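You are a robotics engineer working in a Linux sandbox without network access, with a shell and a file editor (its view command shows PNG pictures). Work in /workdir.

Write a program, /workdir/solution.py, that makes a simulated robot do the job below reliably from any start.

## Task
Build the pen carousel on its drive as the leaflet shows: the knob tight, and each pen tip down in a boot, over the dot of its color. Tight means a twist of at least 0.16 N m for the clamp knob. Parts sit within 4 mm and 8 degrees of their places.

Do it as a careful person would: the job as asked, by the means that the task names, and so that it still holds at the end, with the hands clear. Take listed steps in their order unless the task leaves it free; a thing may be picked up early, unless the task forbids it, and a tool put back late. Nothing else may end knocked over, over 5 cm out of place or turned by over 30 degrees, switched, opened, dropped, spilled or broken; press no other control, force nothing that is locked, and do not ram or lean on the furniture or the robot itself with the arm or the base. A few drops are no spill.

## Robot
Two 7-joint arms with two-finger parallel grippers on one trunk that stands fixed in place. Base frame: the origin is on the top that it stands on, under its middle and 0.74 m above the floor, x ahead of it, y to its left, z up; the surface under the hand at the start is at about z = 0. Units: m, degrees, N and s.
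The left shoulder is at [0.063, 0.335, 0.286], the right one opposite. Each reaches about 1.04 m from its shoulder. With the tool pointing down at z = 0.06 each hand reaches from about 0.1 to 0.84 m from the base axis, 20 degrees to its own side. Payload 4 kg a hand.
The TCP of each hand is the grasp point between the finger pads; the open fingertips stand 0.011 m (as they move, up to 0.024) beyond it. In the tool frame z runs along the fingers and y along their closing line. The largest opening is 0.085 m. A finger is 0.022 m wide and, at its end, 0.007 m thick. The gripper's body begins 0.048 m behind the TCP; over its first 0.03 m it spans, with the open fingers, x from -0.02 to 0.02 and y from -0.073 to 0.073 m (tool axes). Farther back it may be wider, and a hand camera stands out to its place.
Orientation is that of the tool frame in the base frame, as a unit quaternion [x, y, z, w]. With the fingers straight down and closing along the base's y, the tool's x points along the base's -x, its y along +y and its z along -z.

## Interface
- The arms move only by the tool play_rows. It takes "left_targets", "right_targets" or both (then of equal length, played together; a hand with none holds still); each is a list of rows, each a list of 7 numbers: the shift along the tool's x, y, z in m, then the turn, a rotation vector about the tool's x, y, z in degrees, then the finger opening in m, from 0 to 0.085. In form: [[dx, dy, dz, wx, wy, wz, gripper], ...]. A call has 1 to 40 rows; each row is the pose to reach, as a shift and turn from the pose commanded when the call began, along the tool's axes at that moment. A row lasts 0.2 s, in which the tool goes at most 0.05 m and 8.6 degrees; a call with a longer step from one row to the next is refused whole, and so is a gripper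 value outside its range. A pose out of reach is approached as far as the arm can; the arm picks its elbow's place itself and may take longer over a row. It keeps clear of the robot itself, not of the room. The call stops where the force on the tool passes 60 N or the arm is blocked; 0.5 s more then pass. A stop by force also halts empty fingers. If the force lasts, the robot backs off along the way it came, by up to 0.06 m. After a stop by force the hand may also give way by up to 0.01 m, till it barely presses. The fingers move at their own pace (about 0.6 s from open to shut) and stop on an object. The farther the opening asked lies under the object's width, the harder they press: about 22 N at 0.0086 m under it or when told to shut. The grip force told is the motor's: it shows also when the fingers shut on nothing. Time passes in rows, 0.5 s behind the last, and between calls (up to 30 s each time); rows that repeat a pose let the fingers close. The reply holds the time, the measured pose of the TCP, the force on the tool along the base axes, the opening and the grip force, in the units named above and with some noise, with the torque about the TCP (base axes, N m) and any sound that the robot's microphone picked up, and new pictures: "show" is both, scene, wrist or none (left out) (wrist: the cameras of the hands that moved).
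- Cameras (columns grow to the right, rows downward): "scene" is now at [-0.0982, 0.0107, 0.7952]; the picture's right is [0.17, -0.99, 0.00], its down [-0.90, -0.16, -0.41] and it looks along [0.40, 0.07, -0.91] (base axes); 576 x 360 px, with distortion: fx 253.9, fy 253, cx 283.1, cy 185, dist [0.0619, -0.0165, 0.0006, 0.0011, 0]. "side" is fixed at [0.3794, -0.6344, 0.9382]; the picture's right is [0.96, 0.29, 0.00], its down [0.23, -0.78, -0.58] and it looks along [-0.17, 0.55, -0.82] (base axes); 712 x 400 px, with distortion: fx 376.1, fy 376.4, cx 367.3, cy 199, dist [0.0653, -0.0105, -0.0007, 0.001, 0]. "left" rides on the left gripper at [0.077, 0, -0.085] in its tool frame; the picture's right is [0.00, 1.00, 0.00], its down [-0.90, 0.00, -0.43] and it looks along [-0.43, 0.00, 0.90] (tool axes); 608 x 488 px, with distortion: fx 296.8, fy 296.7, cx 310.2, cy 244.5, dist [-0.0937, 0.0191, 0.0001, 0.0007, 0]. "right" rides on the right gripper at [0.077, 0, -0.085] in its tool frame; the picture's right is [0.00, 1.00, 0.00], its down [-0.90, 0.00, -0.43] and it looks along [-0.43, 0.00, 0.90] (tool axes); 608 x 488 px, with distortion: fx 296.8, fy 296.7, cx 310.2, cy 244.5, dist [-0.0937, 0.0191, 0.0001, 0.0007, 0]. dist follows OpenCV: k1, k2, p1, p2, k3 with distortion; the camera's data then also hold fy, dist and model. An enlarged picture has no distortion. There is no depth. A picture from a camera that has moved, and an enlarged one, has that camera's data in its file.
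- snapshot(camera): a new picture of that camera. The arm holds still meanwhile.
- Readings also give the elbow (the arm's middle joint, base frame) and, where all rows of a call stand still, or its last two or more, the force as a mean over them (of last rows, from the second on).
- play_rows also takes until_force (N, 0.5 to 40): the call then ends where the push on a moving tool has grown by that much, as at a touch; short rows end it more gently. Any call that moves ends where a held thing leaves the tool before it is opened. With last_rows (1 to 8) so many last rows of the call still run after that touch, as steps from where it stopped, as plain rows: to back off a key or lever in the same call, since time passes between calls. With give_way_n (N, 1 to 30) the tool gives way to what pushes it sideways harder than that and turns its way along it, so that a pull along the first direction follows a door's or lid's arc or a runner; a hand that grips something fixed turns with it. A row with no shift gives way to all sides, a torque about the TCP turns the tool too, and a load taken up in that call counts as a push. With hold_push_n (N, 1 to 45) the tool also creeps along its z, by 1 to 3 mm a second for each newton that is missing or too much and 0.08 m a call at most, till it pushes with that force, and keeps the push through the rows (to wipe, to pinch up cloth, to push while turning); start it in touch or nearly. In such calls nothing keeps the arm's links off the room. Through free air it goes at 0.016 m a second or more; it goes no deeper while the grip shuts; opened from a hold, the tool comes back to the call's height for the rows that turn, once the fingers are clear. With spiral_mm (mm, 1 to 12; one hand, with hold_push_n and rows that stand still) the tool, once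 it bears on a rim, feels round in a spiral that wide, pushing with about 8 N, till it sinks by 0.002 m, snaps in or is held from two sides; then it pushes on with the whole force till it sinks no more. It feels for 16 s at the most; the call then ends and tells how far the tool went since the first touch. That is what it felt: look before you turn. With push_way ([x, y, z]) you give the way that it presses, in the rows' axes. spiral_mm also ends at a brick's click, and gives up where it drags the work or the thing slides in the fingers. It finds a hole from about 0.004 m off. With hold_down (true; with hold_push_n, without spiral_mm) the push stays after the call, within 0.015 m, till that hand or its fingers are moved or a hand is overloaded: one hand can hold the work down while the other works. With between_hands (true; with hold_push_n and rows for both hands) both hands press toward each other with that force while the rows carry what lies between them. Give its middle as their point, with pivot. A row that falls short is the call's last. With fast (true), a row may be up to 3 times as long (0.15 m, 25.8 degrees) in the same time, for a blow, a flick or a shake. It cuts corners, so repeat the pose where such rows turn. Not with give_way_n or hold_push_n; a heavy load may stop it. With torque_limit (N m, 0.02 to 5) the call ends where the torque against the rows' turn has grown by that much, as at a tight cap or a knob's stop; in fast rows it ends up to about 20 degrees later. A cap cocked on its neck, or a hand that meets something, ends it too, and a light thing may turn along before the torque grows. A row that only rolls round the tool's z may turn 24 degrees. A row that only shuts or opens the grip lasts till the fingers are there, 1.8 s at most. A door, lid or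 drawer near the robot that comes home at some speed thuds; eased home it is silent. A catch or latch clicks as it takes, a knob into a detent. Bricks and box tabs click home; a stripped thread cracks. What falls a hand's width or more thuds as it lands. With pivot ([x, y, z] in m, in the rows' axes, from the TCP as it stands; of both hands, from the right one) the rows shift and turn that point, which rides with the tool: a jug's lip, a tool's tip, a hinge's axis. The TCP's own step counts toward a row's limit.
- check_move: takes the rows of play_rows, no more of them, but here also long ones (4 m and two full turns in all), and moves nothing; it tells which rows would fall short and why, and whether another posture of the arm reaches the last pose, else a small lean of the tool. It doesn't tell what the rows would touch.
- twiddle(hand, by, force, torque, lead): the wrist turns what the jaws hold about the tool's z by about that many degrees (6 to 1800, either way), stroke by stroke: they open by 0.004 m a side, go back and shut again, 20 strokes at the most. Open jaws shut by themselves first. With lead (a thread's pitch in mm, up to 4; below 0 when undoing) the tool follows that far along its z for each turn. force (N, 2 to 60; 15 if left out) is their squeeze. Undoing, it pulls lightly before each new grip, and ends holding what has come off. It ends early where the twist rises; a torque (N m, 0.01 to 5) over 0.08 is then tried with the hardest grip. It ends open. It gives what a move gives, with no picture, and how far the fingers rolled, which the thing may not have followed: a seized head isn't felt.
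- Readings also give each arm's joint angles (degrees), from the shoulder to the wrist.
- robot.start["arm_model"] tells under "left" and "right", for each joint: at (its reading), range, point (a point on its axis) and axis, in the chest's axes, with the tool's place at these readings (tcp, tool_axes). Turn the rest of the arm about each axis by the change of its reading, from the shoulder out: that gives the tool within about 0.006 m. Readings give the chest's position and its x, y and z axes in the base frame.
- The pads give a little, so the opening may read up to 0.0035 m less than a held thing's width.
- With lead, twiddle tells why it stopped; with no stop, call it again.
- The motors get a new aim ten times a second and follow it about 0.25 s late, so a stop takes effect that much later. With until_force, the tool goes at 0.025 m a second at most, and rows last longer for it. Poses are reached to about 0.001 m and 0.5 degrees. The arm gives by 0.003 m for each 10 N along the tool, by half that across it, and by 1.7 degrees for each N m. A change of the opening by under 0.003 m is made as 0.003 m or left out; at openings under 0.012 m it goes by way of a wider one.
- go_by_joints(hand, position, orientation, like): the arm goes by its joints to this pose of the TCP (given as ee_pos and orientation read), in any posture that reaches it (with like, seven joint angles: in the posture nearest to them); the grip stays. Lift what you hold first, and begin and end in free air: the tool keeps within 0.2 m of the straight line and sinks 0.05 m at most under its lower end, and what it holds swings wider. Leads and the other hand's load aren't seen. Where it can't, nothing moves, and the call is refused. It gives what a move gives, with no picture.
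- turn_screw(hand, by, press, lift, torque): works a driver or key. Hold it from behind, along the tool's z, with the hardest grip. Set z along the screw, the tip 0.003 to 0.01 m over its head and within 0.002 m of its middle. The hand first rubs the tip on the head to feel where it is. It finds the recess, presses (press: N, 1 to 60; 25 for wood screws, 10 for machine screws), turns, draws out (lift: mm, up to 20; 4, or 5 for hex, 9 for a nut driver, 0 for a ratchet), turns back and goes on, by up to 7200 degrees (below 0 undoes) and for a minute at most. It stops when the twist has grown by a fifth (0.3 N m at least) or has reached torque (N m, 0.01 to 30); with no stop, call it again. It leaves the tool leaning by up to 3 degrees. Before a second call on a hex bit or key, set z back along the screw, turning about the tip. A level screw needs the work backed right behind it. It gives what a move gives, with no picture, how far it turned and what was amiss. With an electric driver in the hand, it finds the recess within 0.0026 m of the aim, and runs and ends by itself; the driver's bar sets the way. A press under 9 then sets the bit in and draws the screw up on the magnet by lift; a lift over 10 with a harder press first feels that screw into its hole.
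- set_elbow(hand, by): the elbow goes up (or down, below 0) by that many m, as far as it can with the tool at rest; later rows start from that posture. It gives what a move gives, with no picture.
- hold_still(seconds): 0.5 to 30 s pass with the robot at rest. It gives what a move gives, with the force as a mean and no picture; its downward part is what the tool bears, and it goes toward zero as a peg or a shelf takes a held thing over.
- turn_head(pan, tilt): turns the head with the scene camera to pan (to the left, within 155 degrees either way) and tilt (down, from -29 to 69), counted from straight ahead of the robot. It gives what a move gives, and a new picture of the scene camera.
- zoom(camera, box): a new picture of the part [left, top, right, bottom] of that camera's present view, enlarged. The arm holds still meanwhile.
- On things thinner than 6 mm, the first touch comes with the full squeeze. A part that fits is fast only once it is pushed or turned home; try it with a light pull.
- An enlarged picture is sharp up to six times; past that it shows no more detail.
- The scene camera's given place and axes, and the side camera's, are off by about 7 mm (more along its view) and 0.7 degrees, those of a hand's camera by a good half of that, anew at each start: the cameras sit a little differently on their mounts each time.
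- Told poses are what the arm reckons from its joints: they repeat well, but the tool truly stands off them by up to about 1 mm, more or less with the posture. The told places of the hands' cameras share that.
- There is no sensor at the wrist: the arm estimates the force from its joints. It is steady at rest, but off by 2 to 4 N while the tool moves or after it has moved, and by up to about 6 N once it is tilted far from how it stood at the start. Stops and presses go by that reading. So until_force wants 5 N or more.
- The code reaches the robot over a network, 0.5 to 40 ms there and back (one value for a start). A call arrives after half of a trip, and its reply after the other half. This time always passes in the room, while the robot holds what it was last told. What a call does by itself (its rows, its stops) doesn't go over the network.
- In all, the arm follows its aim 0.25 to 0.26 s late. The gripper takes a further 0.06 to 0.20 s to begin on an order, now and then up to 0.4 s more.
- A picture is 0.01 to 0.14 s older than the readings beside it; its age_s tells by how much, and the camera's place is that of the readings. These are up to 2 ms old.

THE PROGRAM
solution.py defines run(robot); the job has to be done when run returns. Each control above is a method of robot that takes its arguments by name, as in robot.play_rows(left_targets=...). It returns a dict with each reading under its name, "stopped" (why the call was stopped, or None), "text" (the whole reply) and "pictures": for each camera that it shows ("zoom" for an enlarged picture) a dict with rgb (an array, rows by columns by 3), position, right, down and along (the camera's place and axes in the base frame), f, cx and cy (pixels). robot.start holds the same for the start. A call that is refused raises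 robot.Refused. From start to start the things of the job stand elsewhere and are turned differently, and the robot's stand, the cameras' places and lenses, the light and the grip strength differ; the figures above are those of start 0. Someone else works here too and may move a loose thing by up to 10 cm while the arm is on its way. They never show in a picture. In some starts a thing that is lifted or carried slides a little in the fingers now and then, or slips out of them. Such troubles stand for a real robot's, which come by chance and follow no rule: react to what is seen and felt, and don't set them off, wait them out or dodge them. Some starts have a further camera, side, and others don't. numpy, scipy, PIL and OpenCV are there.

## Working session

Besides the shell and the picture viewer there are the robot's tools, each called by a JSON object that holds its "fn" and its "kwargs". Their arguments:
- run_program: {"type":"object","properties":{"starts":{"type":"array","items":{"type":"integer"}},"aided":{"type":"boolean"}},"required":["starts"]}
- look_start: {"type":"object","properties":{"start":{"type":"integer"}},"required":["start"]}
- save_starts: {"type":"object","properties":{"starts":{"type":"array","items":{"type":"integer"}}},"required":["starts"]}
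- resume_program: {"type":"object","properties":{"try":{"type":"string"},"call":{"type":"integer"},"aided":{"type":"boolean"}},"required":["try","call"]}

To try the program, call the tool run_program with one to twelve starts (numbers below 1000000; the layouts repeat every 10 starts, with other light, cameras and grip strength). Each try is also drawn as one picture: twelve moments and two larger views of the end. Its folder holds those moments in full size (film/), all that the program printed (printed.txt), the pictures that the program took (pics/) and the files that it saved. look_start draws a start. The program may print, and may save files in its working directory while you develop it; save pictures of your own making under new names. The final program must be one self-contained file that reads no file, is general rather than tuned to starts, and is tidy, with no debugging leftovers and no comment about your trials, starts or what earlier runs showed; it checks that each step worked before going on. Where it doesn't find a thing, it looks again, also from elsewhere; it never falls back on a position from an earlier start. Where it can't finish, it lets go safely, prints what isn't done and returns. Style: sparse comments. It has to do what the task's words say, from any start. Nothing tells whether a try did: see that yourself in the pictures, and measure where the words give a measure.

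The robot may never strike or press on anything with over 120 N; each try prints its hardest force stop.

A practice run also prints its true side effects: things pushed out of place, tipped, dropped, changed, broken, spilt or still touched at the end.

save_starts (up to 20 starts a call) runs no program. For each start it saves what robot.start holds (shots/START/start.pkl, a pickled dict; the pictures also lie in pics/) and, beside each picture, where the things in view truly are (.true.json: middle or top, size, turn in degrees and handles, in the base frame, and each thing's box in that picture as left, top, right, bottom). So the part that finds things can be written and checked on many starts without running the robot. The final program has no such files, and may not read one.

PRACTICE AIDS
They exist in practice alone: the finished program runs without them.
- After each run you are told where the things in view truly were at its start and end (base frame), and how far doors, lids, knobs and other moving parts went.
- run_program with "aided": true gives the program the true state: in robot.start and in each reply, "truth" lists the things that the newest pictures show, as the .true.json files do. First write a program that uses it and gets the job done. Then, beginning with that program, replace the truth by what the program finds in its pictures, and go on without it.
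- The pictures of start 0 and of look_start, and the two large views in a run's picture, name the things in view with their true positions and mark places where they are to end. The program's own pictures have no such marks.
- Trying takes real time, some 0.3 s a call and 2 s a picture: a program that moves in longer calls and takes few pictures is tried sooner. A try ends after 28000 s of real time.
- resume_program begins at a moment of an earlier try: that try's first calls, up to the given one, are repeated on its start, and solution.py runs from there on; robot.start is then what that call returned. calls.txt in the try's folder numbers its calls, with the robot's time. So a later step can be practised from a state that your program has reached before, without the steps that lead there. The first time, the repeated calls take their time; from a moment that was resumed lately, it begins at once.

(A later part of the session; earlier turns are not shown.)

```bash
cd /workdir; cat src/d_parts.py
```

```text
SOCKETS = 42 * heading(45 * np.arange(8))[:, :2]
# A part is made of frusta (x, y, low, low radius, high, high radius) in mm, from the middle of its bottom.
SHAPES = {name: np.array(frusta) / 1000 for name, frusta in {
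    "wheel": [(0, 0, 0, 55, 4, 55), (0, 0, 4, 14, 24, 14)] + [(x, y, 4, 10.5, 12, 10.5) for x, y in SOCKETS],
    "boot": [(0, 0, 0, 7.6, 18.7, 7.9)],
    "sleeve": [(0, 0, 0, 12.5, 17, 12.5)],
    "guide": [(0, 0, 0, 33, 4, 33), (0, 0, 4, 14, 20, 14)] + [(x, y, 0, 11, 5, 11) for x, y in SOCKETS],
    "knob": [(0, 0, 0, 7.5, 12, 7.5), (0, 0, 12, 14.6, 24, 14.6)],
    "pen": [(0, 0, 0, 0.6, 11.7, 3.1), (0, 0, 11.7, 3.1, 16.7, 6), (0, 0, 16.7, 6, 33, 6), (0, 0, 33, 8.2, 36, 8.2),
            (0, 0, 36, 6, 55, 6)]}.items()}
# Further sharp rims (x, y, height, radius) in mm.
RIMS = {"boot": [(0, 0, 17.7, 4.8)], "sleeve": [(0, 0, 17, 8.9)], "guide": [(x, y, 5, 7.3) for x, y in SOCKETS]}
TINTS = {kind: unit(np.array(tint)) for kind, tint in {
    "wheel": (-0.1, 0.4, 1, 0), "boot": (1, -0.12, 0, 0), "sleeve": (0, 0, 0.3, 1), "guide": (0, 0, 0, 1),
    "knob": (-0.1, 0.4, 1, 0)}.items()}
ROUND = heading(np.arange(0, 360, 7.5))
COLLAR, UNSURE = 0.0345, 0.35


def lying(way):
    """Axes of a part whose top points along a bearing."""
    return rot("z", way) @ rot("y", 90)


class Part:
    def __init__(self, kind, p, axes, dot=None):
        self.kind, self.p, self.axes, self.dot = kind, np.array(p, float), axes, dot
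        self.shape = SHAPES[kind]
        self.height, self.radius, self.large = self.shape[:, 4].max(), self.shape[:, 3].max(), kind in ("wheel", "guide")
        self.score, self.support, self.fitted, self.unlike = 1.0, 0.0, False, None

    def along(self, distance):
        return self.p + distance * self.axes[:, 2]

    @property
    def middle(self):
        """The middle of the part; of a pen, that of its coloured barrel."""
        return self.along(COLLAR if self.kind == "pen" else self.height / 2)

    @property
    def upright(self):
        return self.axes[2, 2] > 0.9

    def place(self, points):
        return self.p + points @ self.axes.T

    def solids(self):
        """The two rims of each thin slice."""
        slices = []
        for x, y, low, r, high, s in self.shape:
            rims = np.linspace([x, y, low] + r * ROUND, [x, y, high] + s * ROUND, math.ceil((high - low) / 0.006) + 1)
            slices += [self.place(np.vstack(pair)) for pair in zip(rims, rims[1:])]
        return slices

    def blocks(self):
        flat = math.hypot(*self.axes[:2, 2])
        prisms = []
        for x, y, low, r, high, s in self.shape:
            a, b = self.place(np.array([[x, y, low], [x, y, high]]))
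            radius = max(r, s) if flat < 0.7 else (r + s) / 2
            top = max(a[2], b[2]) + radius * flat
            half, rounding = (apart(a, b) / 2, radius * (flat > 0.7)), radius * (flat <= 0.7)
            prisms.append(block((a + b) / 2, top, rounding, half, bearing(b - a)))
        return prisms

    def balls(self):
        balls = [(x, y, z, max(r, s)) for x, y, low, r, high, s in self.shape if r < 0.03
                 for z in np.linspace(low, high, 5)[1::2]]
        return np.column_stack([self.place(np.array(balls)[:, :3]), np.array(balls)[:, 3]])

    def core(self, share=0.6):
        """Points within the part's coloured body, at that share of its radius."""
        return self.place(np.array([[x, y, z] + share * min(r, s) * way for x, y, low, r, high, s in self.shape if r > 0.001
                                    for z in np.linspace(low + 0.001, high - 0.001, int((high - low) / 0.006) + 1)
                                    for way in ROUND[::8]]))

    def overlaps(self, other):
        return apart(self.middle, other.middle) < 0.11 and any(
            (outside(prism, b.core()) <= 0).any() for a, b in ((self, other), (other, self)) for prism in a.blocks())

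    def moved(self, p, axes):
        """The part carried along with a frame."""
        part = copy.copy(self)
        part.p, part.axes = p + axes @ self.p, axes @ self.axes
        return part

    def within(self, p, axes):
        """The part as seen from a frame."""
        return self.moved(-axes.T @ p, axes.T)

    def turned(self, axes, middle):
        """The part with these axes and that middle."""
        turn = axes @ self.axes.T
        return self.moved(middle - turn @ self.middle, turn)

    def flipped(self):
        return self.turned(self.axes @ rot("x", 180), self.middle)


def ring(radius, near, far, count=16, centre=(0, 0)):
    """Template points (x, y, height on the near side, height on the far side) in mm."""
    return [(centre[0] + x, centre[1] + y, near, far) for x, y, _ in radius * heading(np.arange(count) * 360 / count)]


def strip(xs, ys, z):
    return [(x, y, z, z) for x in xs for y in ys]


# Kind, its points of one colour, those round them, and turns to try.
TEMPLATES = [
    ("wheel", ring(50, 2, 4) + ring(28, 4, 4, 8), ring(61, 0, 4, 24), [0]),
    ("guide", ring(28, 4, 4) + [p for c in SOCKETS for p in ring(8.7, 5, 5, 4, c)], ring(57, 0, 5, 24) + ring(42, 2, 2, 8),
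     np.arange(0, 45, 5)),
    ("pen", strip(np.linspace(-11, 25, 10), (-3.5, 0, 3.5), 8.5) + strip([7], (-6.5, 6.5), 8.5),
     strip((-15, -9, -3, 1, 14, 20, 25), (-9.5, 9.5), 8.5) + strip((-24, -19, 31, 33), (-4, 0, 4), 8.5), np.arange(0, 360, 12)),
    ("knob", ring(12, 11, 24) + ring(6, 24, 24, 6), ring(18.5, 6, 24), [0]),
    ("sleeve", ring(10.7, 17, 17), ring(15.5, 0, 17) + ring(5, 17, 17, 8), [0]),
    ("boot", ring(6.3, 3, 19, 8) + ring(6.7, 19, 19, 8), ring(11, 0, 19), [0])]


def template_points(view, centres, points, turn):
    points = np.array(points) / 1000
    offsets = points[:, :2] @ rot("z", turn)[:2, :2].T
    far = (centres[:, :2] - view.place[:2]) @ offsets.T > 0
    return centres[:, None] + np.dstack([np.broadcast_to(offsets, far.shape + (2,)), np.where(far, points[:, 3], points[:, 2])])


def match(view, seen, centres, kind, inner, outer, turn):
    """How well the template fits at each centre: one colour within, and others, mostly mat, round it."""
    pixels = [view.pixel(template_points(view, centres, points, turn)) for points in (inner, outer)]
    shown = [sample(seen, where) for where in pixels]
    tints = [sample(view.tint, where) for where in pixels]
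    own = unit((tints[0] * shown[0][..., None]).sum(1))
    within, around = [(np.clip(np.einsum("ijk,ik->ij", t, own), 0, 1) * s).sum(1) / (s.sum(1) + 1e-6)
                      for t, s in zip(tints, shown)]
    on_mat = (sample(view.mat, pixels[1]) * shown[1]).sum(1) / (shown[1].sum(1) + 1e-6)
    score = within - around - 0.4 * (1 - shown[0].mean(1)) - 0.15 * (1 - shown[1].mean(1)) - np.maximum(0.45 - on_mat, 0) * 2
    if kind == "pen":
        tip = view.pixel(template_points(view, centres, strip((-23, -20.5, -18), [0], 7), turn))
        metal = np.maximum(1 - sample(view.mat, tip), 0.6 * (1 - sample(seen, tip)))
        return score - 0.25 * (1 - metal.mean(1))
    return score - 2 * np.maximum(0.8 - own @ TINTS[kind], 0)


def detect(view, cover, prisms, kinds=SHAPES):
    """Possible parts in their usual poses on the mat, outside these blocks."""
    seen = (cover < 0).astype(np.float32)
    points = patch(view.ground(np.array(view.rgb.shape[1::-1]) / 2, 0), min(0.28, 150 / view.focal), 0.0015)
    free = np.all([outside(prism, points) > 0.002 for prism in prisms], 0)
    solid = view.at((1 - view.mat) * seen, points + 0.008 * UP)
    bulk = ndimage.uniform_filter(solid, 31)
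    near = ndimage.binary_closing(solid > 0.5, iterations=7) & (bulk < 0.85)
    lattice = np.indices(solid.shape)
    found = []
    for kind, inner, outer, turns in TEMPLATES:
        model = Part(kind, 0.0082 * UP - 0.0275 * heading(0), lying(0)) if kind == "pen" else Part(kind, 0 * UP, np.eye(3))
        if model.large:
            cells = np.argwhere(free & (bulk > 0.75) & (ndimage.uniform_filter(solid, 85) < 0.85) & (lattice % 2 == 0).all(0))
        else:
            cells = np.argwhere(free & near & ((lattice.sum(0) % 2 == 0) | (len(turns) == 1)))
        if kind not in kinds or not len(cells):
            continue
        centres = points[tuple(cells.T)]
        scores = np.array([match(view, seen, centres, kind, inner, outer, turn) for turn in turns])
        best = scores.max(0)
        while best.max() > 0.62:
            i = best.argmax()
            found.append(model.moved(centres[i], rot("z", turns[scores[:, i].argmax()])))
            found[-1].score = best[i]
            best[np.linalg.norm(centres - centres[i], axis=1) < 1.3 * model.radius] = 0
    return found


def edges(view, part):
    """Points and directions of the part's edges that it doesn't hide itself."""
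    eye = part.axes.T @ (view.place - part.p)
    points, ways, owners = [], [], []

    def add(places, directions, owner):
        points.append(places)
        ways.append(np.broadcast_to(directions, places.shape))
        owners.extend([owner] * len(places))

    def add_rim(x, y, z, radius, owner):
        angles = np.linspace(0, 360, int(min(radius, 0.03) * 4000) + 4, endpoint=False)
        add([x, y, z] + radius * heading(angles), heading(angles + 90), owner)

    for i, (x, y, low, r, high, s) in enumerate(part.shape):
        add_rim(x, y, low, r, i)
        add_rim(x, y, high, s, i)
        toward = eye - [x, y, low]
        spread = math.degrees(math.acos(np.clip((r + (s - r) / (high - low) * toward[2]) / math.hypot(*toward[:2]), -1, 1)))
        for way in heading(bearing(toward) + np.array([-spread, spread])) if spread > 45 else []:
            a, b = [x, y, low] + r * way, [x, y, high] + s * way
            add(np.linspace(a, b, int((high - low) / 0.0012) + 2)[1:-1], unit(b - a), i)
    for x, y, z, radius in np.reshape(RIMS.get(part.kind, []), (-1, 4)) / 1000 if eye[2] > abs(eye[0]) + abs(eye[1]) else []:
        add_rim(x, y, z, radius, -1)
    for angle in (0, 90, 180, 270) if part.large else []:
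        side = heading(angle + 90)
        add(part.height * UP + 0.00615 * heading(angle) + np.linspace(-0.005, 0.005, 9)[:, None] * side, side, -1)
    points, ways, owners = np.vstack(points), np.vstack(ways), np.array(owners)
    rays = points[:, None] + unit(eye - points)[:, None] * np.array([0, 0.5, 1, 2, 4, 7, 11, 16, 22, 30])[:, None] / 1000
    hidden = np.zeros(len(points), bool)
    for i, (x, y, low, r, high, s) in enumerate(part.shape):
        z = rays[..., 2]
        radius = r + (s - r) * np.clip((z - low) / (high - low), 0, 1)
        depth = np.minimum(radius - np.hypot(rays[..., 0] - x, rays[..., 1] - y), np.minimum(z - low, high - z))
        hidden |= (owners >= 0) & ((depth > 0.0001).any(1) | ((depth[:, 0] > -0.0001) & (owners != i)))
    return part.place(points[~hidden]), ways[~hidden] @ part.axes.T


def edge_profiles(view, cover, points, ways, steps):
    """The points that show, their normals in the picture, and the edge strength at these steps along them."""
    if len(points):
        shown = view.at(cover, points[None], HIDDEN)[0] < points[:, 2] + 0.0015
        points, ways = points[shown], ways[shown]
    if len(points) < 12:
        return points, None, None
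    pixels = view.pixel(points)
    tangents = unit(view.pixel(points + 1e-4 * ways) - pixels)
    normals = tangents[:, ::-1] * [1, -1]
    lines = pixels[:, None] + normals[:, None] * steps[:, None]
    slope = sum(sample(view.soft, lines + (normals + k * tangents)[:, None])
                - sample(view.soft, lines + (k * tangents - normals)[:, None]) for k in (-1.5, 0, 1.5))
    clear = sample(cover, lines, HIDDEN) < points[:, 2:] + 0.0015
    return points, normals, np.linalg.norm(slope, axis=-1) / (3 * view.grain) * clear


def fit_edges(sights, model, shifts, turns, pivot, reaches=(0.004, 0.002, 0.001, 0.0007)):
    """The shift and turn that lay a model's edges on those in the sights, and the share of them that agree.

    A sight is a view with its cover; model gives the edges for a view, shift and turn."""
    p, axes, support = np.zeros(3), np.eye(3), 0.0
    scales = [view.focal / view.depth(pivot) for view, _ in sights]
    pixel = 1 / np.mean(scales)
    for reach in np.maximum(reaches, 3 * pixel):
        steps, centre = np.linspace(-reach, reach, 33), p + axes @ pivot
        slopes, strength = [], []
        for (view, cover), scale in zip(sights, scales):
            points, normals, profiles = edge_profiles(view, cover, *model(view, p, axes), steps * scale)
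            if profiles is not None:
                motions = [np.broadcast_to(v, points.shape) for v in shifts] + [np.cross(w, points - centre) for w in turns]
                slopes.append(((view.pixel(points + 1e-4 * np.array(motions)) - view.pixel(points)) * normals).sum(2).T
                              / (1e-4 * scale))
                strength.append(profiles)
        if not slopes:
            return p, axes, 0.0
        slopes, strength = np.vstack(slopes), np.vstack(strength)
        peaks = (strength >= ndimage.maximum_filter1d(strength, 3, axis=1)) * strength ** 2 / (strength ** 2 + 16)
        peaks[:, [0, -1]] = 0
        x, stiff = np.zeros(slopes.shape[1]), np.diag([0.01] * len(shifts) + [2e-5] * len(turns))
        for width in reach * np.array([0.7, 0.5, 0.35, 0.25, 0.2, 0.2]):
            weights = peaks * np.exp(-0.5 * ((steps - (slopes @ x)[:, None]) / max(width, 0.8 * pixel)) ** 2)
            weights /= weights.sum(1, keepdims=True) + 0.1
            x = np.linalg.solve(slopes.T * weights.sum(1) @ slopes + stiff, slopes.T @ weights @ steps)
        turn = Rotation.from_rotvec(x[len(shifts):] @ np.reshape(turns, (-1, 3))).as_matrix()
        p, axes = centre + x[:len(shifts)] @ np.array(shifts) + turn @ (p - centre), turn @ axes
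        near = np.abs(steps - (slopes @ x)[:, None]) < max(0.0005, 1.1 * pixel)
        support = float((peaks * near).max(1).mean())
    return p, axes, support


def fit_part(sights, part, shifts, turns=(), **options):
    p, axes, support = fit_edges(sights, lambda view, *pose: edges(view, part.moved(*pose)), shifts, turns, part.middle, **options)
    part = part.moved(p, axes)
    part.support = support
    return part


def turned_to_fit(view, cover, part):
    """A wheel or guide turned so that its sockets and its square hole lie on those in the picture."""
    def strength(angle):
        points, ways = edges(view, Part(part.kind, part.p, part.axes @ rot("z", angle)))
        off_axis = np.abs(np.linalg.norm(np.cross(points - part.p, part.axes[:, 2]), axis=1) - 0.042) < 0.0112
        profiles = edge_profiles(view, cover, points[off_axis], ways[off_axis], np.linspace(-1.5, 1.5, 7))[2]
        return 0 if profiles is None else np.minimum(profiles.max(1), 6).mean()

    angle = max(np.arange(0, 45, 1.5), key=strength)
    round_hole = [part.place(part.height * UP + 0.0072 * heading(angle + a + np.arange(0, 360, 90))) for a in (0, 45)]
    flats, corners = [view.at(view.rgb, points[None]).mean() for points in round_hole]
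    return part.turned(part.axes @ rot("z", angle + 45 * (flats < corners)), part.middle)


def refine(sights, part):
    """A resting part, shifted and turned level until it fits its edges."""
    level = np.eye(3)[:2]
    if abs(part.axes[2, 2]) < 0.9:
        return fit_part(sights, part, level, [UP, unit(np.cross(UP, part.axes[:, 2]))] if part.kind == "pen" else [UP])
    if not part.large:
        return fit_part(sights, part, level)
    part = turned_to_fit(*sights[0], fit_part(sights, part, level, reaches=(0.004, 0.002)))
    return fit_part(sights, part, level, [UP], reaches=(0.002, 0.001, 0.0007))


def openness(sights, boot):
    """Above 0 where the boot's top shows a hole or its bottom shows none, below 0 for the reverse."""
    votes = 0.0
    for view, _ in sights:
        facing = unit(view.place - boot.middle) @ boot.axes[:, 2]
        end = boot.height * (facing > 0) * UP
        hole, wall = [np.median(view.at(view.rgb, boot.place(end + r * ROUND)[None])[..., 0]) + 3 for r in (0.0025, 0.0062)]
        votes += facing ** 3 * np.clip(4 * (0.75 - hole / wall), -1, 1)
    return votes


def unlike_dots(sights, pen):
    """How unlike the pen's barrel is to each dot."""
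    unlike = []
    for view, cover in sights:
        aside = unit(np.cross(pen.axes[:, 2], view.place - pen.middle))
        points = pen.along(np.linspace(0.019, 0.052, 24)[:, None])[:, None] + np.outer([-0.003, 0, 0.003], aside)
        shown = view.at(cover, points, HIDDEN) < points[..., 2]
        unlike += [mismatch(np.median(view.at(view.relative, points)[shown], 0), view.dots)] if shown.any() else []
    return np.mean(unlike or [np.ones(8)], 0)


def locate(sights, likeness, part, spot, guesses):
    """A part near a spot, however it lies, from views of several sides with their maps of its colour; or None."""
    step, bulk = 0.002, 0.4 * part.radius
    grid = patch(at_height(spot, 0), 0.085, step)[:, :, None] + np.arange(-0.01, 0.125, step)[:, None] * UP
    volume = np.mean([np.where(view.at(cover, grid, HIDDEN) > grid[..., 2] + 0.002, UNSURE, view.at(like, grid))
                      for (view, cover), like in zip(sights, likeness)], 0) * (grid[..., 2] >= 0)

    def agreement(points):
        cells = np.round((points - grid[0, 0, 0]) / step).astype(int)
        return volume.ravel()[np.ravel_multi_index(np.moveaxis(cells, -1, 0), volume.shape, "clip")].mean(-1)

    centres = grid.reshape(-1, 3)[np.argsort(-ndimage.gaussian_filter(volume, bulk / step).ravel())[:750:3]]
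    frames = rot("z", 137.508 * np.arange(400)) @ rot("y", np.degrees(np.arccos(np.linspace(1, -1, 400))))
    skin = (part.core(0.85) - part.middle) @ part.axes
    scores = np.array([agreement(centres[:, None] + skin @ frame.T) for frame in frames])
    guesses = list(guesses)
    for _ in range(8 if part.large else 20):
        i, j = np.unravel_index(scores.argmax(), scores.shape)
        guesses.append(part.turned(frames[i], centres[j]))
        scores[np.ix_(frames[:, :, 2] @ frames[i, :, 2] > 0.92, np.linalg.norm(centres - centres[j], axis=1) < 2.5 * bulk)] = 0
    fits = []
    for guess in guesses:
        guess = fit_part(sights, guess, np.eye(3), guess.axes.T[:2], reaches=(0.005, 0.003, 0.002))
        guess = turned_to_fit(*sights[0], guess) if part.large else guess
        fits.append(fit_part(sights, guess, np.eye(3), guess.axes.T[:2 + part.large], reaches=(0.002, 0.001, 0.0007)))
        fits[-1].score = agreement(fits[-1].core(0.85))
    best = max(fits, key=lambda fit: fit.support + fit.score)
    print("   locate", part.kind, best.middle, best.axes[:, 2].round(2), "support %.2f colour %.2f" % (best.support, best.score), "open %.2f" % openness(sights, best))  # DEV
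    if best.support < 0.5 or best.score < 0.58:
        return None
    wrong_way = {"boot": openness(sights, best) < 0, "sleeve": best.axes[2, 2] < 0}.get(part.kind)
    return best.flipped() if wrong_way else best


def pick_out(candidates):
    """The best candidates that don't overlap; a large part outweighs the small ones that it explains."""
    bonus = {"wheel": 0.3, "guide": 0.3, "pen": 0.12, "knob": 0.1}
    parts = []
    for part in sorted(candidates, key=lambda c: -c.score - bonus.get(c.kind, 0)):
        if not any(part.overlaps(other) for other in parts):
            parts.append(part)
    return parts
```

```bash
cd /workdir; cat src/e_arm.py src/f_survey.py
```

```text
class Trouble(Exception):
    """A step that didn't work and has to be tried anew."""


class Arm:
    def __init__(self, robot, name, room):
        self.robot, self.name, self.room = robot, name, room
        self.kinematics = Kinematics(robot.start["arm_model"][name], np.array(robot.start["chest position"]))
        self.shoulder = self.kinematics.shoulder
        self.side = np.sign(self.shoulder[1])
        self.other = self.load = self.palette = None
        self.mount, self.offset, self.failed, self.trail = np.zeros(6), np.zeros(3), [], deque(maxlen=16)
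        self.read(robot.start)
        self.aim, self.at_rest = (self.p, self.axes), self.bulk()
        self.opening = min(self.width, 0.085)

    def read(self, reply):
        self.p = reply[self.name + "_ee_pos"] - self.offset
        self.axes = Rotation.from_quat(reply[self.name + "_orientation"]).as_matrix()
        self.q = np.array(reply[self.name + "_joint angles"], float)
        self.trail.append(self.q)
        self.width, self.squeeze = reply[self.name + "_width"], reply[self.name + "_finger_force"]
        self.force = np.array(reply[self.name + "_ft_force"], float)
        self.stopped = reply.get("stopped")
        if self.stopped:
            self.aim = self.p, self.axes
        return reply

    def link_balls(self, q):
        """The forearm's balls, then the upper arm's."""
        elbow, wrist, _, _ = self.kinematics.forward(q)
        points = [wrist + t * (elbow - wrist) for t in (0, 0.25, 0.5, 0.75, 1)]
        points += [elbow + t * (self.shoulder - elbow) for t in (0.25, 0.5, 0.75)]
        radii = np.broadcast_to([0.065, 0.055, 0.055, 0.055, 0.07, 0.06, 0.06, 0.06], wrist.shape[:-1] + (8,))
        return np.concatenate([np.stack(points, -2), radii[..., None]], -1)

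    def bulk(self):
        hand = np.vstack([hand_balls(0.085)[-13:], [0, 0, 0, 0.06]])
        return np.vstack([self.link_balls(self.q), posed(hand, self.p, self.axes)])

    def arm_gaps(self, q):
        """Distance of the links and the gripper's body from the room and from the other arm at rest."""
        rest = self.other.at_rest
        _, _, p, axes = self.kinematics.forward(q)
        links = self.link_balls(q)
        balls = np.concatenate([links, posed(np.vstack([hand_balls(0.04)[-7:], [0, 0, -0.03, 0.07]]), p, axes)], -2)
        between = np.linalg.norm(balls[..., None, :3] - rest[:, :3], axis=-1) - balls[..., 3:] - rest[:, 3]
        return np.concatenate([self.room.gaps(links[..., :6, :]), between.min(-1) - 0.01, links[..., :1, 2] - 0.09], -1)

    def posture(self, p, axes):
        """For each path (poses along the last axis) the best joint angles, and a merit that is below 0 if none will do."""
        swivels = np.array([0.0, -20, 20, -40, 40, -60, 60]).reshape((-1,) + (1,) * (p.ndim - 1))
        q, room = self.kinematics.inverse(p + 0 * swivels[..., None], axes, swivels)
        ease = ((room - [8, 6, 8, 1, 8, 5, 10]) / [20, 15, 20, 6, 20, 10, 25]).min(-1)
        ease = np.minimum(ease, np.minimum(np.abs(q[..., 5]) - 4, q[..., 3] - 25) / 12)
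        merit = np.where(np.abs(np.diff(q, axis=-2, prepend=q[..., :1, :])).max(-1) < 40, np.minimum(ease, 1), -1).min(-1)
        able = merit > 0
        merit[able] = np.minimum(merit[able], self.arm_gaps(q[able]).min((-1, -2)) / 0.03)
        merit = np.where(merit > 0, merit * (1 - np.abs(swivels[..., 0]) / 200), -1)
        best = merit.argmax(0)[None]
        return np.take_along_axis(q, best[..., None, None], 0)[0], merit.max(0)

    def all_gaps(self, q):
        _, _, p, axes = self.kinematics.forward(q)
        balls = hand_balls(max(self.width, self.opening))
        balls = posed(balls if self.load is None else np.vstack([balls, self.load.balls()]), p, axes)
        return np.hstack([np.minimum(self.room.gaps(balls), balls[..., 2] - balls[..., 3]), self.arm_gaps(q)])

    def passable(self, start, end, margin):
        """Whether turning all joints evenly from start to end is free, and tame enough for go_by_joints."""
        q = np.linspace(start, end, int(np.abs(end - start).max() / 3) + 8)
        p = self.kinematics.forward(q)[2]
        way = p[-1] - p[0]
        along = np.clip((p - p[0]) @ way / (way @ way + 1e-9), 0, 1)
        astray = np.linalg.norm(p - p[0] - along[:, None] * way, axis=1).max()
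        if astray > 0.17 or p[:, 2].min() < min(p[0, 2], p[-1, 2]) - 0.035:
            return False
        gaps = self.all_gaps(q)
        at_ends = np.minimum(gaps[0], gaps[-1])
        return bool((gaps >= np.minimum(at_ends - 0.3 * np.abs(at_ends) - 0.001, margin)).all())

    def waypoints(self, goal):
        """Postures over both ends, between them, and in the open in front of the shoulder."""
        _, _, ends, frames = self.kinematics.forward(np.array([self.q, goal]))
        turn = Rotation.from_matrix(frames[0].T @ frames[1]).as_rotvec()
        poses = [(ends[0] + t * (ends[1] - ends[0]) + rise * UP, frames[0] @ Rotation.from_rotvec(t * turn).as_matrix())
                 for t in (0, 0.25, 0.5, 0.75, 1) for rise in (0.06, 0.15)]
        poses += [(at_height(self.shoulder, 0.3) + 0.33 * heading(way), tool_axes(way + spin))
                  for way in self.side * np.array([-60, -30, 0]) for spin in range(-150, 151, 50)]
        q, merit = self.posture(*(np.array(column)[:, None] for column in zip(*poses)))
        return q[merit > 0, 0]

    def detours(self, goal, count):
        """Postures strewn round the direct way."""
        chance = np.random.default_rng(0)
        along = np.clip(chance.uniform(-0.2, 1.2, (count, 1)), 0, 1)
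        q = self.q + along * (goal - self.q) + chance.normal(0, 15, (count, 7))
        low, high = self.kinematics.range.T
        return q[((q > low + 5) & (q < high - 5)).all(1) & (self.kinematics.forward(q)[3][:, 2, 2] < -0.3)]

    def travel(self, p, axes, goal):
        """Goes by the joints to a pose with the posture goal, over waypoints where needed; False if there is no way."""
        for strewn, margin in ((0, 0.02), (400, 0.02), (400, 0.007)):
            stops = np.vstack([self.waypoints(goal), self.trail, self.detours(goal, strewn)])
            stops = stops[self.all_gaps(stops).min(1) > 0.6 * margin][:120]
            if self.follow_route(np.vstack([self.q, goal, stops]), (p, axes), margin):
                return True
        return False

    def follow_route(self, nodes, end, margin):
        """Takes the shortest free route from the first posture to the second; False if there is none."""
        cost = np.abs(nodes[:, None] - nodes).max(-1) + 25
        here, checked = 0, set()
        while here != 1:
            route = [here]
            following = dijkstra(cost, indices=1, directed=False, return_predecessors=True)[1]
            while route[-1] != 1:
                route.append(following[route[-1]])
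                if route[-1] < 0:
                    return False
            legs = [leg for leg in zip(route, route[1:]) if leg not in checked]
            barred = next((leg for leg in legs if not self.passable(*nodes[list(leg)], margin)), None)
            checked.update(legs[:legs.index(barred)] if barred else legs)
            if not barred:
                pose = end if route[1] == 1 else self.kinematics.forward(nodes[route[1]])[2:]
                if self.swing(*pose, nodes[route[1]]):
                    here = route[1]
                    continue
                barred = here, route[1]
            cost[barred] = cost[barred[::-1]] = 0
        return True

    def swing(self, p, axes, like):
        self.aim, before = (p, axes), self.aim
        try:
            self.read(self.robot.go_by_joints(hand=self.name, position=(p + self.offset).tolist(), like=like.tolist(),
                                              orientation=Rotation.from_matrix(axes).as_quat().tolist()))
        except self.robot.Refused:
            self.aim = before
            return False
        if self.stopped:
            raise Trouble(self.stopped)
        return True

    def go_to(self, p, axes, bonus=0.0):
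        """Travels to the handiest of these poses; False if none can be reached."""
        p = np.broadcast_to(p, axes.shape[:-1])
        q, merit = self.posture(p[:, None], axes[:, None])
        free = (merit > 0) & (self.room.gaps(posed(hand_balls(self.opening), p, axes)).min(-1) > 0.01)
        order = np.argsort(np.abs(q[:, 0] - self.q).max(-1) / 300 - merit - bonus)
        return any(self.travel(p[i], axes[i], q[i, 0]) for i in order[free[order]][:3])

    def reach(self, plan, shift, posture):
        """Travels to a plan's pose, shifted."""
        if not self.travel(plan.p + shift, plan.axes, posture):
            self.shun(plan)
            raise Trouble("the %s arm has no free way" % self.name)

    def move(self, p, axes=None, step=0.045, opening=None, **options):
        """A straight move; returns why it stopped, or None."""
        start, frame = self.aim
        axes = frame if axes is None else axes
        self.opening = self.opening if opening is None else opening
        whole = np.r_[frame.T @ (p - start), Rotation.from_matrix(frame.T @ axes).as_rotvec(degrees=True)]
        count = math.ceil(max(np.linalg.norm(whole[:3]) / step, np.linalg.norm(whole[3:]) / 8, 1))
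        rows = [[*(whole * k).tolist(), float(self.opening)] for k in np.linspace(0, 1, min(count, 40) + 1)[1:]]
        self.aim = np.array(p), axes
        self.read(self.robot.play_rows(**{self.name + "_targets": rows}, **options))
        return self.stopped

    def lower(self, p):
        """Feels its way down to p; gives how far above it the tool ended."""
        self.move(p, step=0.005, until_force=10)
        return self.p[2] - p[2]

    def shun(self, plan):
        self.failed.append(plan)

    def check_load(self):
        if self.stopped or self.squeeze < 2:
            raise Trouble(self.stopped or "the %s slipped out" % self.load.kind)

    def grip(self, opening):
        return self.move(self.aim[0], opening=opening)

    def zoom(self, box):
        picture = self.robot.zoom(camera=self.name, box=[int(round(v)) for v in box])["pictures"]["zoom"]
        view = View(picture, self.offset, self.mount, posed(hand_balls(self.width), self.p, self.axes))
        if self.palette:
            self.palette.read(view)
        return view

    def look(self, target, radius):
        """An enlarged picture of a ball of that radius."""
        lens = self.robot.start["pictures"][self.name]
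        size = np.array(lens["rgb"].shape[1::-1])
        sight = LENS_AXES @ (self.axes.T @ (target - self.p) - LENS) - self.mount[:3]
        ahead = max(sight[2], 0.03)
        middle = np.array([lens["cx"], lens["cy"]]) + lens["f"] * sight[:2] / ahead
        half = size / size[1] * np.clip(lens["f"] * radius / ahead, size[1] / 12, size[1] / 2)
        middle = np.clip(middle, half, size - half)
        return self.zoom([*(middle - half), *(middle + half)])


RACK_TOP, RACK_HALF, WOOD = 0.034, (0.0897, 0.0422), np.array([0.66, -0.75, 0, 0])


def find_rack(views):
    """The wooden rack as a block, or None."""
    points = GRID + RACK_TOP * UP
    shown = sum(view.at(np.ones_like(view.wood), points) for view in views)
    wood = (sum(view.at(view.wood, points) for view in views) / np.maximum(shown, 1)).astype(np.float32)
    offsets, best = patch(0, 0.12, CELL), (0.5, None)
    for yaw in range(0, 180, 5):
        beyond = outside(block((0, 0), 0, 0, RACK_HALF, yaw), offsets)
        inner, outer = beyond <= 0, (beyond > 0.004) & (beyond < 0.02)
        score = cv2.filter2D(wood, -1, (inner / inner.sum() - 2 * outer / outer.sum()).astype(np.float32))
        if score.max() > best[0]:
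            best = score.max(), (points[np.unravel_index(score.argmax(), score.shape)], rot("z", yaw))
    if best[1] is None:
        return None
    centre, frame = best[1]
    corners = np.array([[1, 1, 0], [-1, 1, 0], [-1, -1, 0], [1, -1, 0], [1, 1, 0]]) * [*RACK_HALF, 0] @ frame.T + centre
    border = np.vstack([np.linspace(a, b, 42)[1:-1] for a, b in zip(corners, corners[1:])])
    ways = np.repeat(unit(np.diff(corners, axis=0)), 40, 0)
    view = min(views, key=lambda v: np.abs(v.pixel(border) - np.array(v.rgb.shape[1::-1]) / 2).max() + 1000 * apart(v.place, centre))
    p, axes, _ = fit_edges([(view, view.cover())], lambda _, p, axes: (p + border @ axes.T, ways @ axes.T), np.eye(3)[:2], [UP],
                           centre, (0.006, 0.004, 0.002))
    return block(p + axes @ centre, RACK_TOP, 0, RACK_HALF, bearing((axes @ frame)[:, 0]))


def tabs(centre, way, reach):
    """The low tabs, with their screws, that hold a fixture down."""
    places = [at_height(centre, 0) + side * reach * heading(way) for side in (-1, 1)]
    return [b for p in places for b in (block(p, 0.003, 0, (0.011, 0.011), way), block(p, 0.006, 0.0045))]


def hull(prism):
    return np.vstack([rim(prism, z) for z in np.linspace(0, min(prism[6], 0.3), 4)])


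class Lookout:
    """Keeps the room's account up to date from the hands' cameras."""

    def __init__(self, robot):
        self.robot, self.room = robot, Room()
        self.arms = left, right = [Arm(robot, name, self.room) for name in ("left", "right")]
        left.other, right.other = right, left
        mast_and_back = block((-0.3, 0), 0.9, 0.05, (0.3, 0))
        self.room.posts = [block(arm.shoulder, 0.33, 0.048) for arm in self.arms] + [mast_and_back]
        self.drive = self.flats = None
        self.busy, self.vain_searches = left, 0

    def park(self, arm):
        place = np.array([0.36, 0.33 if arm.side > 0 else -0.45, 0.4])
        if np.linalg.norm(arm.p - place) > 0.01:
            if not arm.go_to(place, tool_axes([0])):
                raise Trouble("the %s arm can't get out of the way" % arm.name)
            arm.at_rest = arm.bulk()

    def use(self, arm):
        self.busy = arm.other
        self.park(arm.other)
        self.busy = arm

    def sweep(self, arm, shift):
        """Pictures of the arm's half of the table."""
        self.use(arm)
        views = []
        for turn, y in enumerate((0.32, 0.08) if arm.side > 0 else (-0.42, -0.15)):
            for x, tilt in ((0.43, 0), (0.29, 0), (0.17, 10))[::1 - 2 * turn]:
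                if arm.go_to([x + shift, y - shift * arm.side, 0.34], tool_axes([0], tilt)):
                    views.append(arm.zoom([124, 0, 484, 290]))
        return views

    def survey(self):
        views = []
        for arm in self.arms[::-1]:
            for shift in (0, 0.04, -0.04):
                own = self.sweep(arm, shift)
                if self.learn_drive(arm, own):
                    break
            else:
                raise Trouble("the drive's dots don't show")
            views += own
        self.map_room(views)

    def learn_drive(self, arm, views):
        """Looks at the drive from three sides; False if it doesn't show well."""
        score, rough = max((spot_drive(view) for view in views), key=lambda spot: spot[0], default=(0, None))
        rough = rough if self.drive is None else self.drive
        if score < 0.35 and self.drive is None:
            return False
        self.room.to_unknown = np.maximum(self.room.to_unknown, 0.21 - np.linalg.norm(GRID[..., :2] - rough[:2], axis=-1))
        self.room.fixtures = [block(rough, 0.105, 0.02)]
        close = []
        for spin, z in ((-100, 0.16), (0, 0.19), (100, 0.17)):
            frames = tool_axes(bearing(rough[:3] - arm.shoulder) + spin * arm.side + np.array([-10, 10]))
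            if arm.go_to(at_height(rough, z) - 0.03 * frames[..., 0], frames):
                close.append(arm.look(rough[:3], 0.1))
        return self.adjust(arm, views, close, rough)

    def adjust(self, arm, views, close, rough):
        """Sets the arm's camera mount and colours, and its offset from the arm that saw the drive first."""
        drive, mount, dots, error = calibrate(views + close, rough)
        print("cal", arm.name, drive, mount, len(dots), round(error, 2))  # DEV
        if len(dots) < 18 or error > 0.6 or len({dot[0] for dot in dots}) < 8:
            return False
        self.drive = drive if self.drive is None else self.drive
        arm.mount, arm.offset, arm.palette = mount, drive[:3] - self.drive[:3], Palette(views, dots)
        arm.p = arm.p - arm.offset
        for view in views:
            view.place = view.place - arm.offset
            arm.palette.read(view)
        return True

    def map_room(self, views):
        """Enters the fixtures, the free ground and the parts."""
        room, drive = self.room, self.drive
        round_plate = at_height(drive, 0) + 0.09 * heading(drive[3] + 45 * np.arange(8) + np.array([[-4], [0], [4]]))
        bare = np.max([view.at(view.mat, round_plate) for view in views], 0).sum(0)
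        self.flats = drive[3] + 45 * np.argmax(bare[:4] + bare[4:])
        room.fixtures = [block(drive, DRIVE_TOP, 0.005, (0.0735, 0.0735), self.flats),
                         block(drive, 0.09, 0, (0.006, 0.006), self.flats), block(drive, 0.102, 0.003)]
        room.fixtures += tabs(drive, self.flats + 90, 0.0895)
        room.rack = find_rack(views)
        if room.rack:
            room.fixtures += [room.rack] + tabs(room.rack, room.rack[2], 0.1005)
        found = pick_out([part for view in views for part in self.candidates(view)])
        free = sum(view.at(view.mat, GRID) > 0.6 for view in views) > 0
        for prism in room.fixtures + [b for part in found if part.score > 0.72 for b in part.blocks()]:
            free |= outside(prism, GRID) < 0.02
        free = ndimage.binary_opening(free, iterations=2)
        room.wall = max(0.5, float(np.median(np.where(free, GRID[..., 1], 0).max(1)[100:150])) - 0.02)
        free |= GRID[..., 0] < 0.12
        labels, _ = ndimage.label(~free)
        free |= np.bincount(labels.ravel())[labels] * CELL ** 2 < 0.003
        room.to_unknown, room.unknown_top = ndimage.distance_transform_edt(free) * CELL, 0.3
        self.take_stock(found)

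    def sight(self, view, skip=None):
        """A view with its cover by all known things but one."""
        solids = [hull(prism) for prism in self.room.posts]
        solids += [rim(b, z) for b in self.room.fixtures for z in np.arange(b[6], min(b[6], 0.025) - 1e-6, -0.004)]
        return view, view.cover(solids + [s for part in self.room.parts if part is not skip for s in part.solids()])

    def detect(self, sight, kinds=SHAPES):
        return detect(*sight, self.room.posts + [b for b in self.room.fixtures if b[6] > 0.02], kinds)

    def candidates(self, view):
        sight = self.sight(view)
        parts = [refine([sight], part) for part in self.detect(sight)]
        for part in parts:
            part.score = (part.score + part.support) / 2 + 0.01 * math.log(view.focal / view.depth(part.p) / 1000)
            if part.kind == "pen":
                part.unlike = unlike_dots([sight], part)
        return parts

    def take_stock(self, found):
        """Keeps the likeliest of these parts, as many as the kit has, and gives each pen its dot."""
        found = sorted((part for part in found if part.score > 0.55 and self.room.free_radius(part.middle) > 0.008),
                       key=lambda part: -part.score)
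        for kind in TINTS:
            self.room.parts += [part for part in found if part.kind == kind][:8 if kind == "boot" else 1]
        pens = [part for part in found if part.kind == "pen"]
        cost = np.reshape([np.minimum(pen.unlike, 1.5) - 3 * pen.score for pen in pens], (-1, 8))
        for i, dot in zip(*linear_sum_assignment(cost)):
            if pens[i].unlike[dot] < 1.2:
                pens[i].dot = int(dot)
                self.room.parts.append(pens[i])

    def track(self, views, part):
        """Corrects a loose part's place from close views; False if it doesn't lie there like that."""
        def merit(fit):
            pitch = max(abs(fit.axes[2, 2]) - max(abs(part.axes[2, 2]), 0.15) - 0.03, 0)
            return fit.support - 0.1 * (fit.axes[:, 2] @ part.axes[:, 2] < 0) - pitch - 5 * max(apart(fit.middle, part.middle) - 0.008, 0)

        sights = [self.sight(view, part) for view in views]
        found = refine(sights, part)
        first = merit(found)  # DEV
        if merit(found) < 0.85:
            guesses = [part.moved(0.005 * way, np.eye(3)) for way in ROUND[::8]] + self.detect(sights[0], [part.kind])
            found = max([found] + [refine(sights, guess) for guess in guesses if apart(guess.middle, part.middle) < 0.02], key=merit)
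        print("   track", part.kind, (found.middle - part.middle) * 1000, "%.2f" % first, round(merit(found), 2), "flipped" * bool(found.axes[:, 2] @ part.axes[:, 2] < 0), "open %.2f" % openness(sights, found) * (part.kind == "boot"))  # DEV
        if merit(found) < 0.62 or (part.kind == "boot" and abs(found.axes[2, 2]) > 0.9 and openness(sights, found) < 0):
            return False
        part.p, part.axes = found.p, found.axes
        return True

    def check_colour(self, sights, pen):
        """Trades the pen's dot with another loose pen's if it clearly has that one's colour."""
        unlike = unlike_dots(sights, pen)
        others = [part for part in self.room.parts if part.kind == "pen" and not part.fitted]
        like = min(others, key=lambda other: unlike[other.dot])
        print("   colour", pen.dot, unlike.round(2))  # DEV
        if unlike[like.dot] < unlike[pen.dot] - 0.25:
            pen.dot, like.dot = like.dot, pen.dot
            raise Trouble("the pen has another colour than it seemed")

    def likeness(self, view, part):
        """How far each pixel has the part's colour, where no known thing of that colour explains it."""
        room, dots = self.room, tint_of(chroma(60 * view.dots), view.dots.mean(1))
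        own, *tints = [dots[p.dot] if p.kind == "pen" else TINTS[p.kind] for p in [part] + room.parts]
        things = [(tint, other.solids()) for tint, other in zip(tints, room.parts)]
        things += [(tint, [place + DOT_RADIUS * ROUND]) for tint, place in zip(dots, dot_places(self.drive))]
        things += [(TINTS["guide"], [hull(prism) for prism in room.fixtures if prism is not room.rack])]
        things += [(tint, [hull(room.rack)]) for tint in (TINTS["knob"], WOOD) if room.rack]
        known = view.cover([hull(prism) for prism in room.posts] + [s for tint, solids in things if tint @ own > 0.6 for s in solids])
        known = ndimage.maximum_filter(known, int(view.focal / 100) | 3) > -1
        return np.where(known, UNSURE, ndimage.binary_fill_holes((view.tint @ own > 0.75) & ~known)).astype(np.float32)

    def spots(self, views, part):
        """Where the views show unexplained patches of the part's colour and size."""
        spots = []
        for view in views:
            patches = cv2.morphologyEx((self.likeness(view, part) > 0.5).astype(np.uint8), cv2.MORPH_OPEN, np.ones((4, 4)))
            _, _, sizes, middles = cv2.connectedComponentsWithStats(patches)
            for area, spot in zip(sizes[1:, cv2.CC_STAT_AREA], view.ground(middles[1:], 0.01)):
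                share = area * (view.depth(spot) / view.focal / part.radius) ** 2 / math.pi
                spots += [spot] if 0.25 < share < 5 and self.room.free_radius(spot) > 0.004 else []
        return spots

    def overview(self, place):
        for arm in (self.busy, self.busy.other):
            self.use(arm)
            frames = tool_axes(bearing(place - arm.shoulder) + np.arange(-135, 136, 45))
            if arm.go_to(at_height(place, 0.28), frames):
                return [arm.zoom([124, 0, 484, 290])]
        return []

    def circle(self, spot):
        """Close views of a spot from three sides, or from two if no more can be reached."""
        frames = tool_axes(np.arange(0, 360, 20)[:, None], np.array([15, 0, -20, -45])).reshape(-1, 3, 3)
        places = spot - 0.16 * frames[..., 2]
        rays = unit(places + frames @ LENS - spot)
        lines = spot + rays[:, None] * np.linspace(0.02, 0.2, 10)[:, None]
        barred = (self.room.gaps(np.dstack([lines, 0 * lines[..., 0]])) <= 0).mean(1)
        novelty, views = np.minimum(0.4 + np.linalg.norm(rays[:, :2], axis=1), 0.9), []
        for arm in (self.busy, self.busy.other):
            self.use(arm)
            while len(views) < 3:
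                new = novelty > 0.35
                if not arm.go_to(places[new], frames[new], 3 * (novelty - barred)[new]):
                    break
                views.append(arm.look(spot, 0.075))
                novelty = np.minimum(novelty, np.linalg.norm(rays - unit(views[-1].place - spot), axis=1))
            if len(views) > 1:
                return views
        return []

    def hunt(self, part, spot):
        """Enters the part if it lies near the spot, in whatever way."""
        sights = [self.sight(view) for view in self.circle(spot)]
        print("hunt", part.kind, part.dot, spot, len(sights))  # DEV
        guesses = [guess for sight in sights[:2] for guess in self.detect(sight, [part.kind])]
        found = sights and locate(sights, [self.likeness(view, part) for view, _ in sights], part, spot, guesses)
        if found:
            found.dot = part.dot
            self.room.parts.append(found)
        return bool(found)

    def find(self, kind, dot, place):
        """Looks for a missing part round a place, on the drive and all over the mat; False if it shows nowhere."""
        part, tried = Part(kind, place, np.eye(3), dot), []
        shift = (0.0, 0.04, -0.04)[self.vain_searches % 3]
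        for arm in (None, self.busy, self.busy.other):
            spots = self.spots(self.sweep(arm, shift) if arm else self.overview(place), part)
            spots = sorted(spots, key=lambda spot: apart(spot, place))
            on_drive = [at_height(self.drive, 0.04)] * (apart(place, self.drive) < 0.15)
            for spot in spots[:3] + on_drive + spots[3:8] * bool(arm):
                if all(apart(spot, other) > 0.025 for other in tried):
                    tried.append(spot)
                    if self.hunt(part, spot):
                        return True
        self.vain_searches += 1
        return False
```

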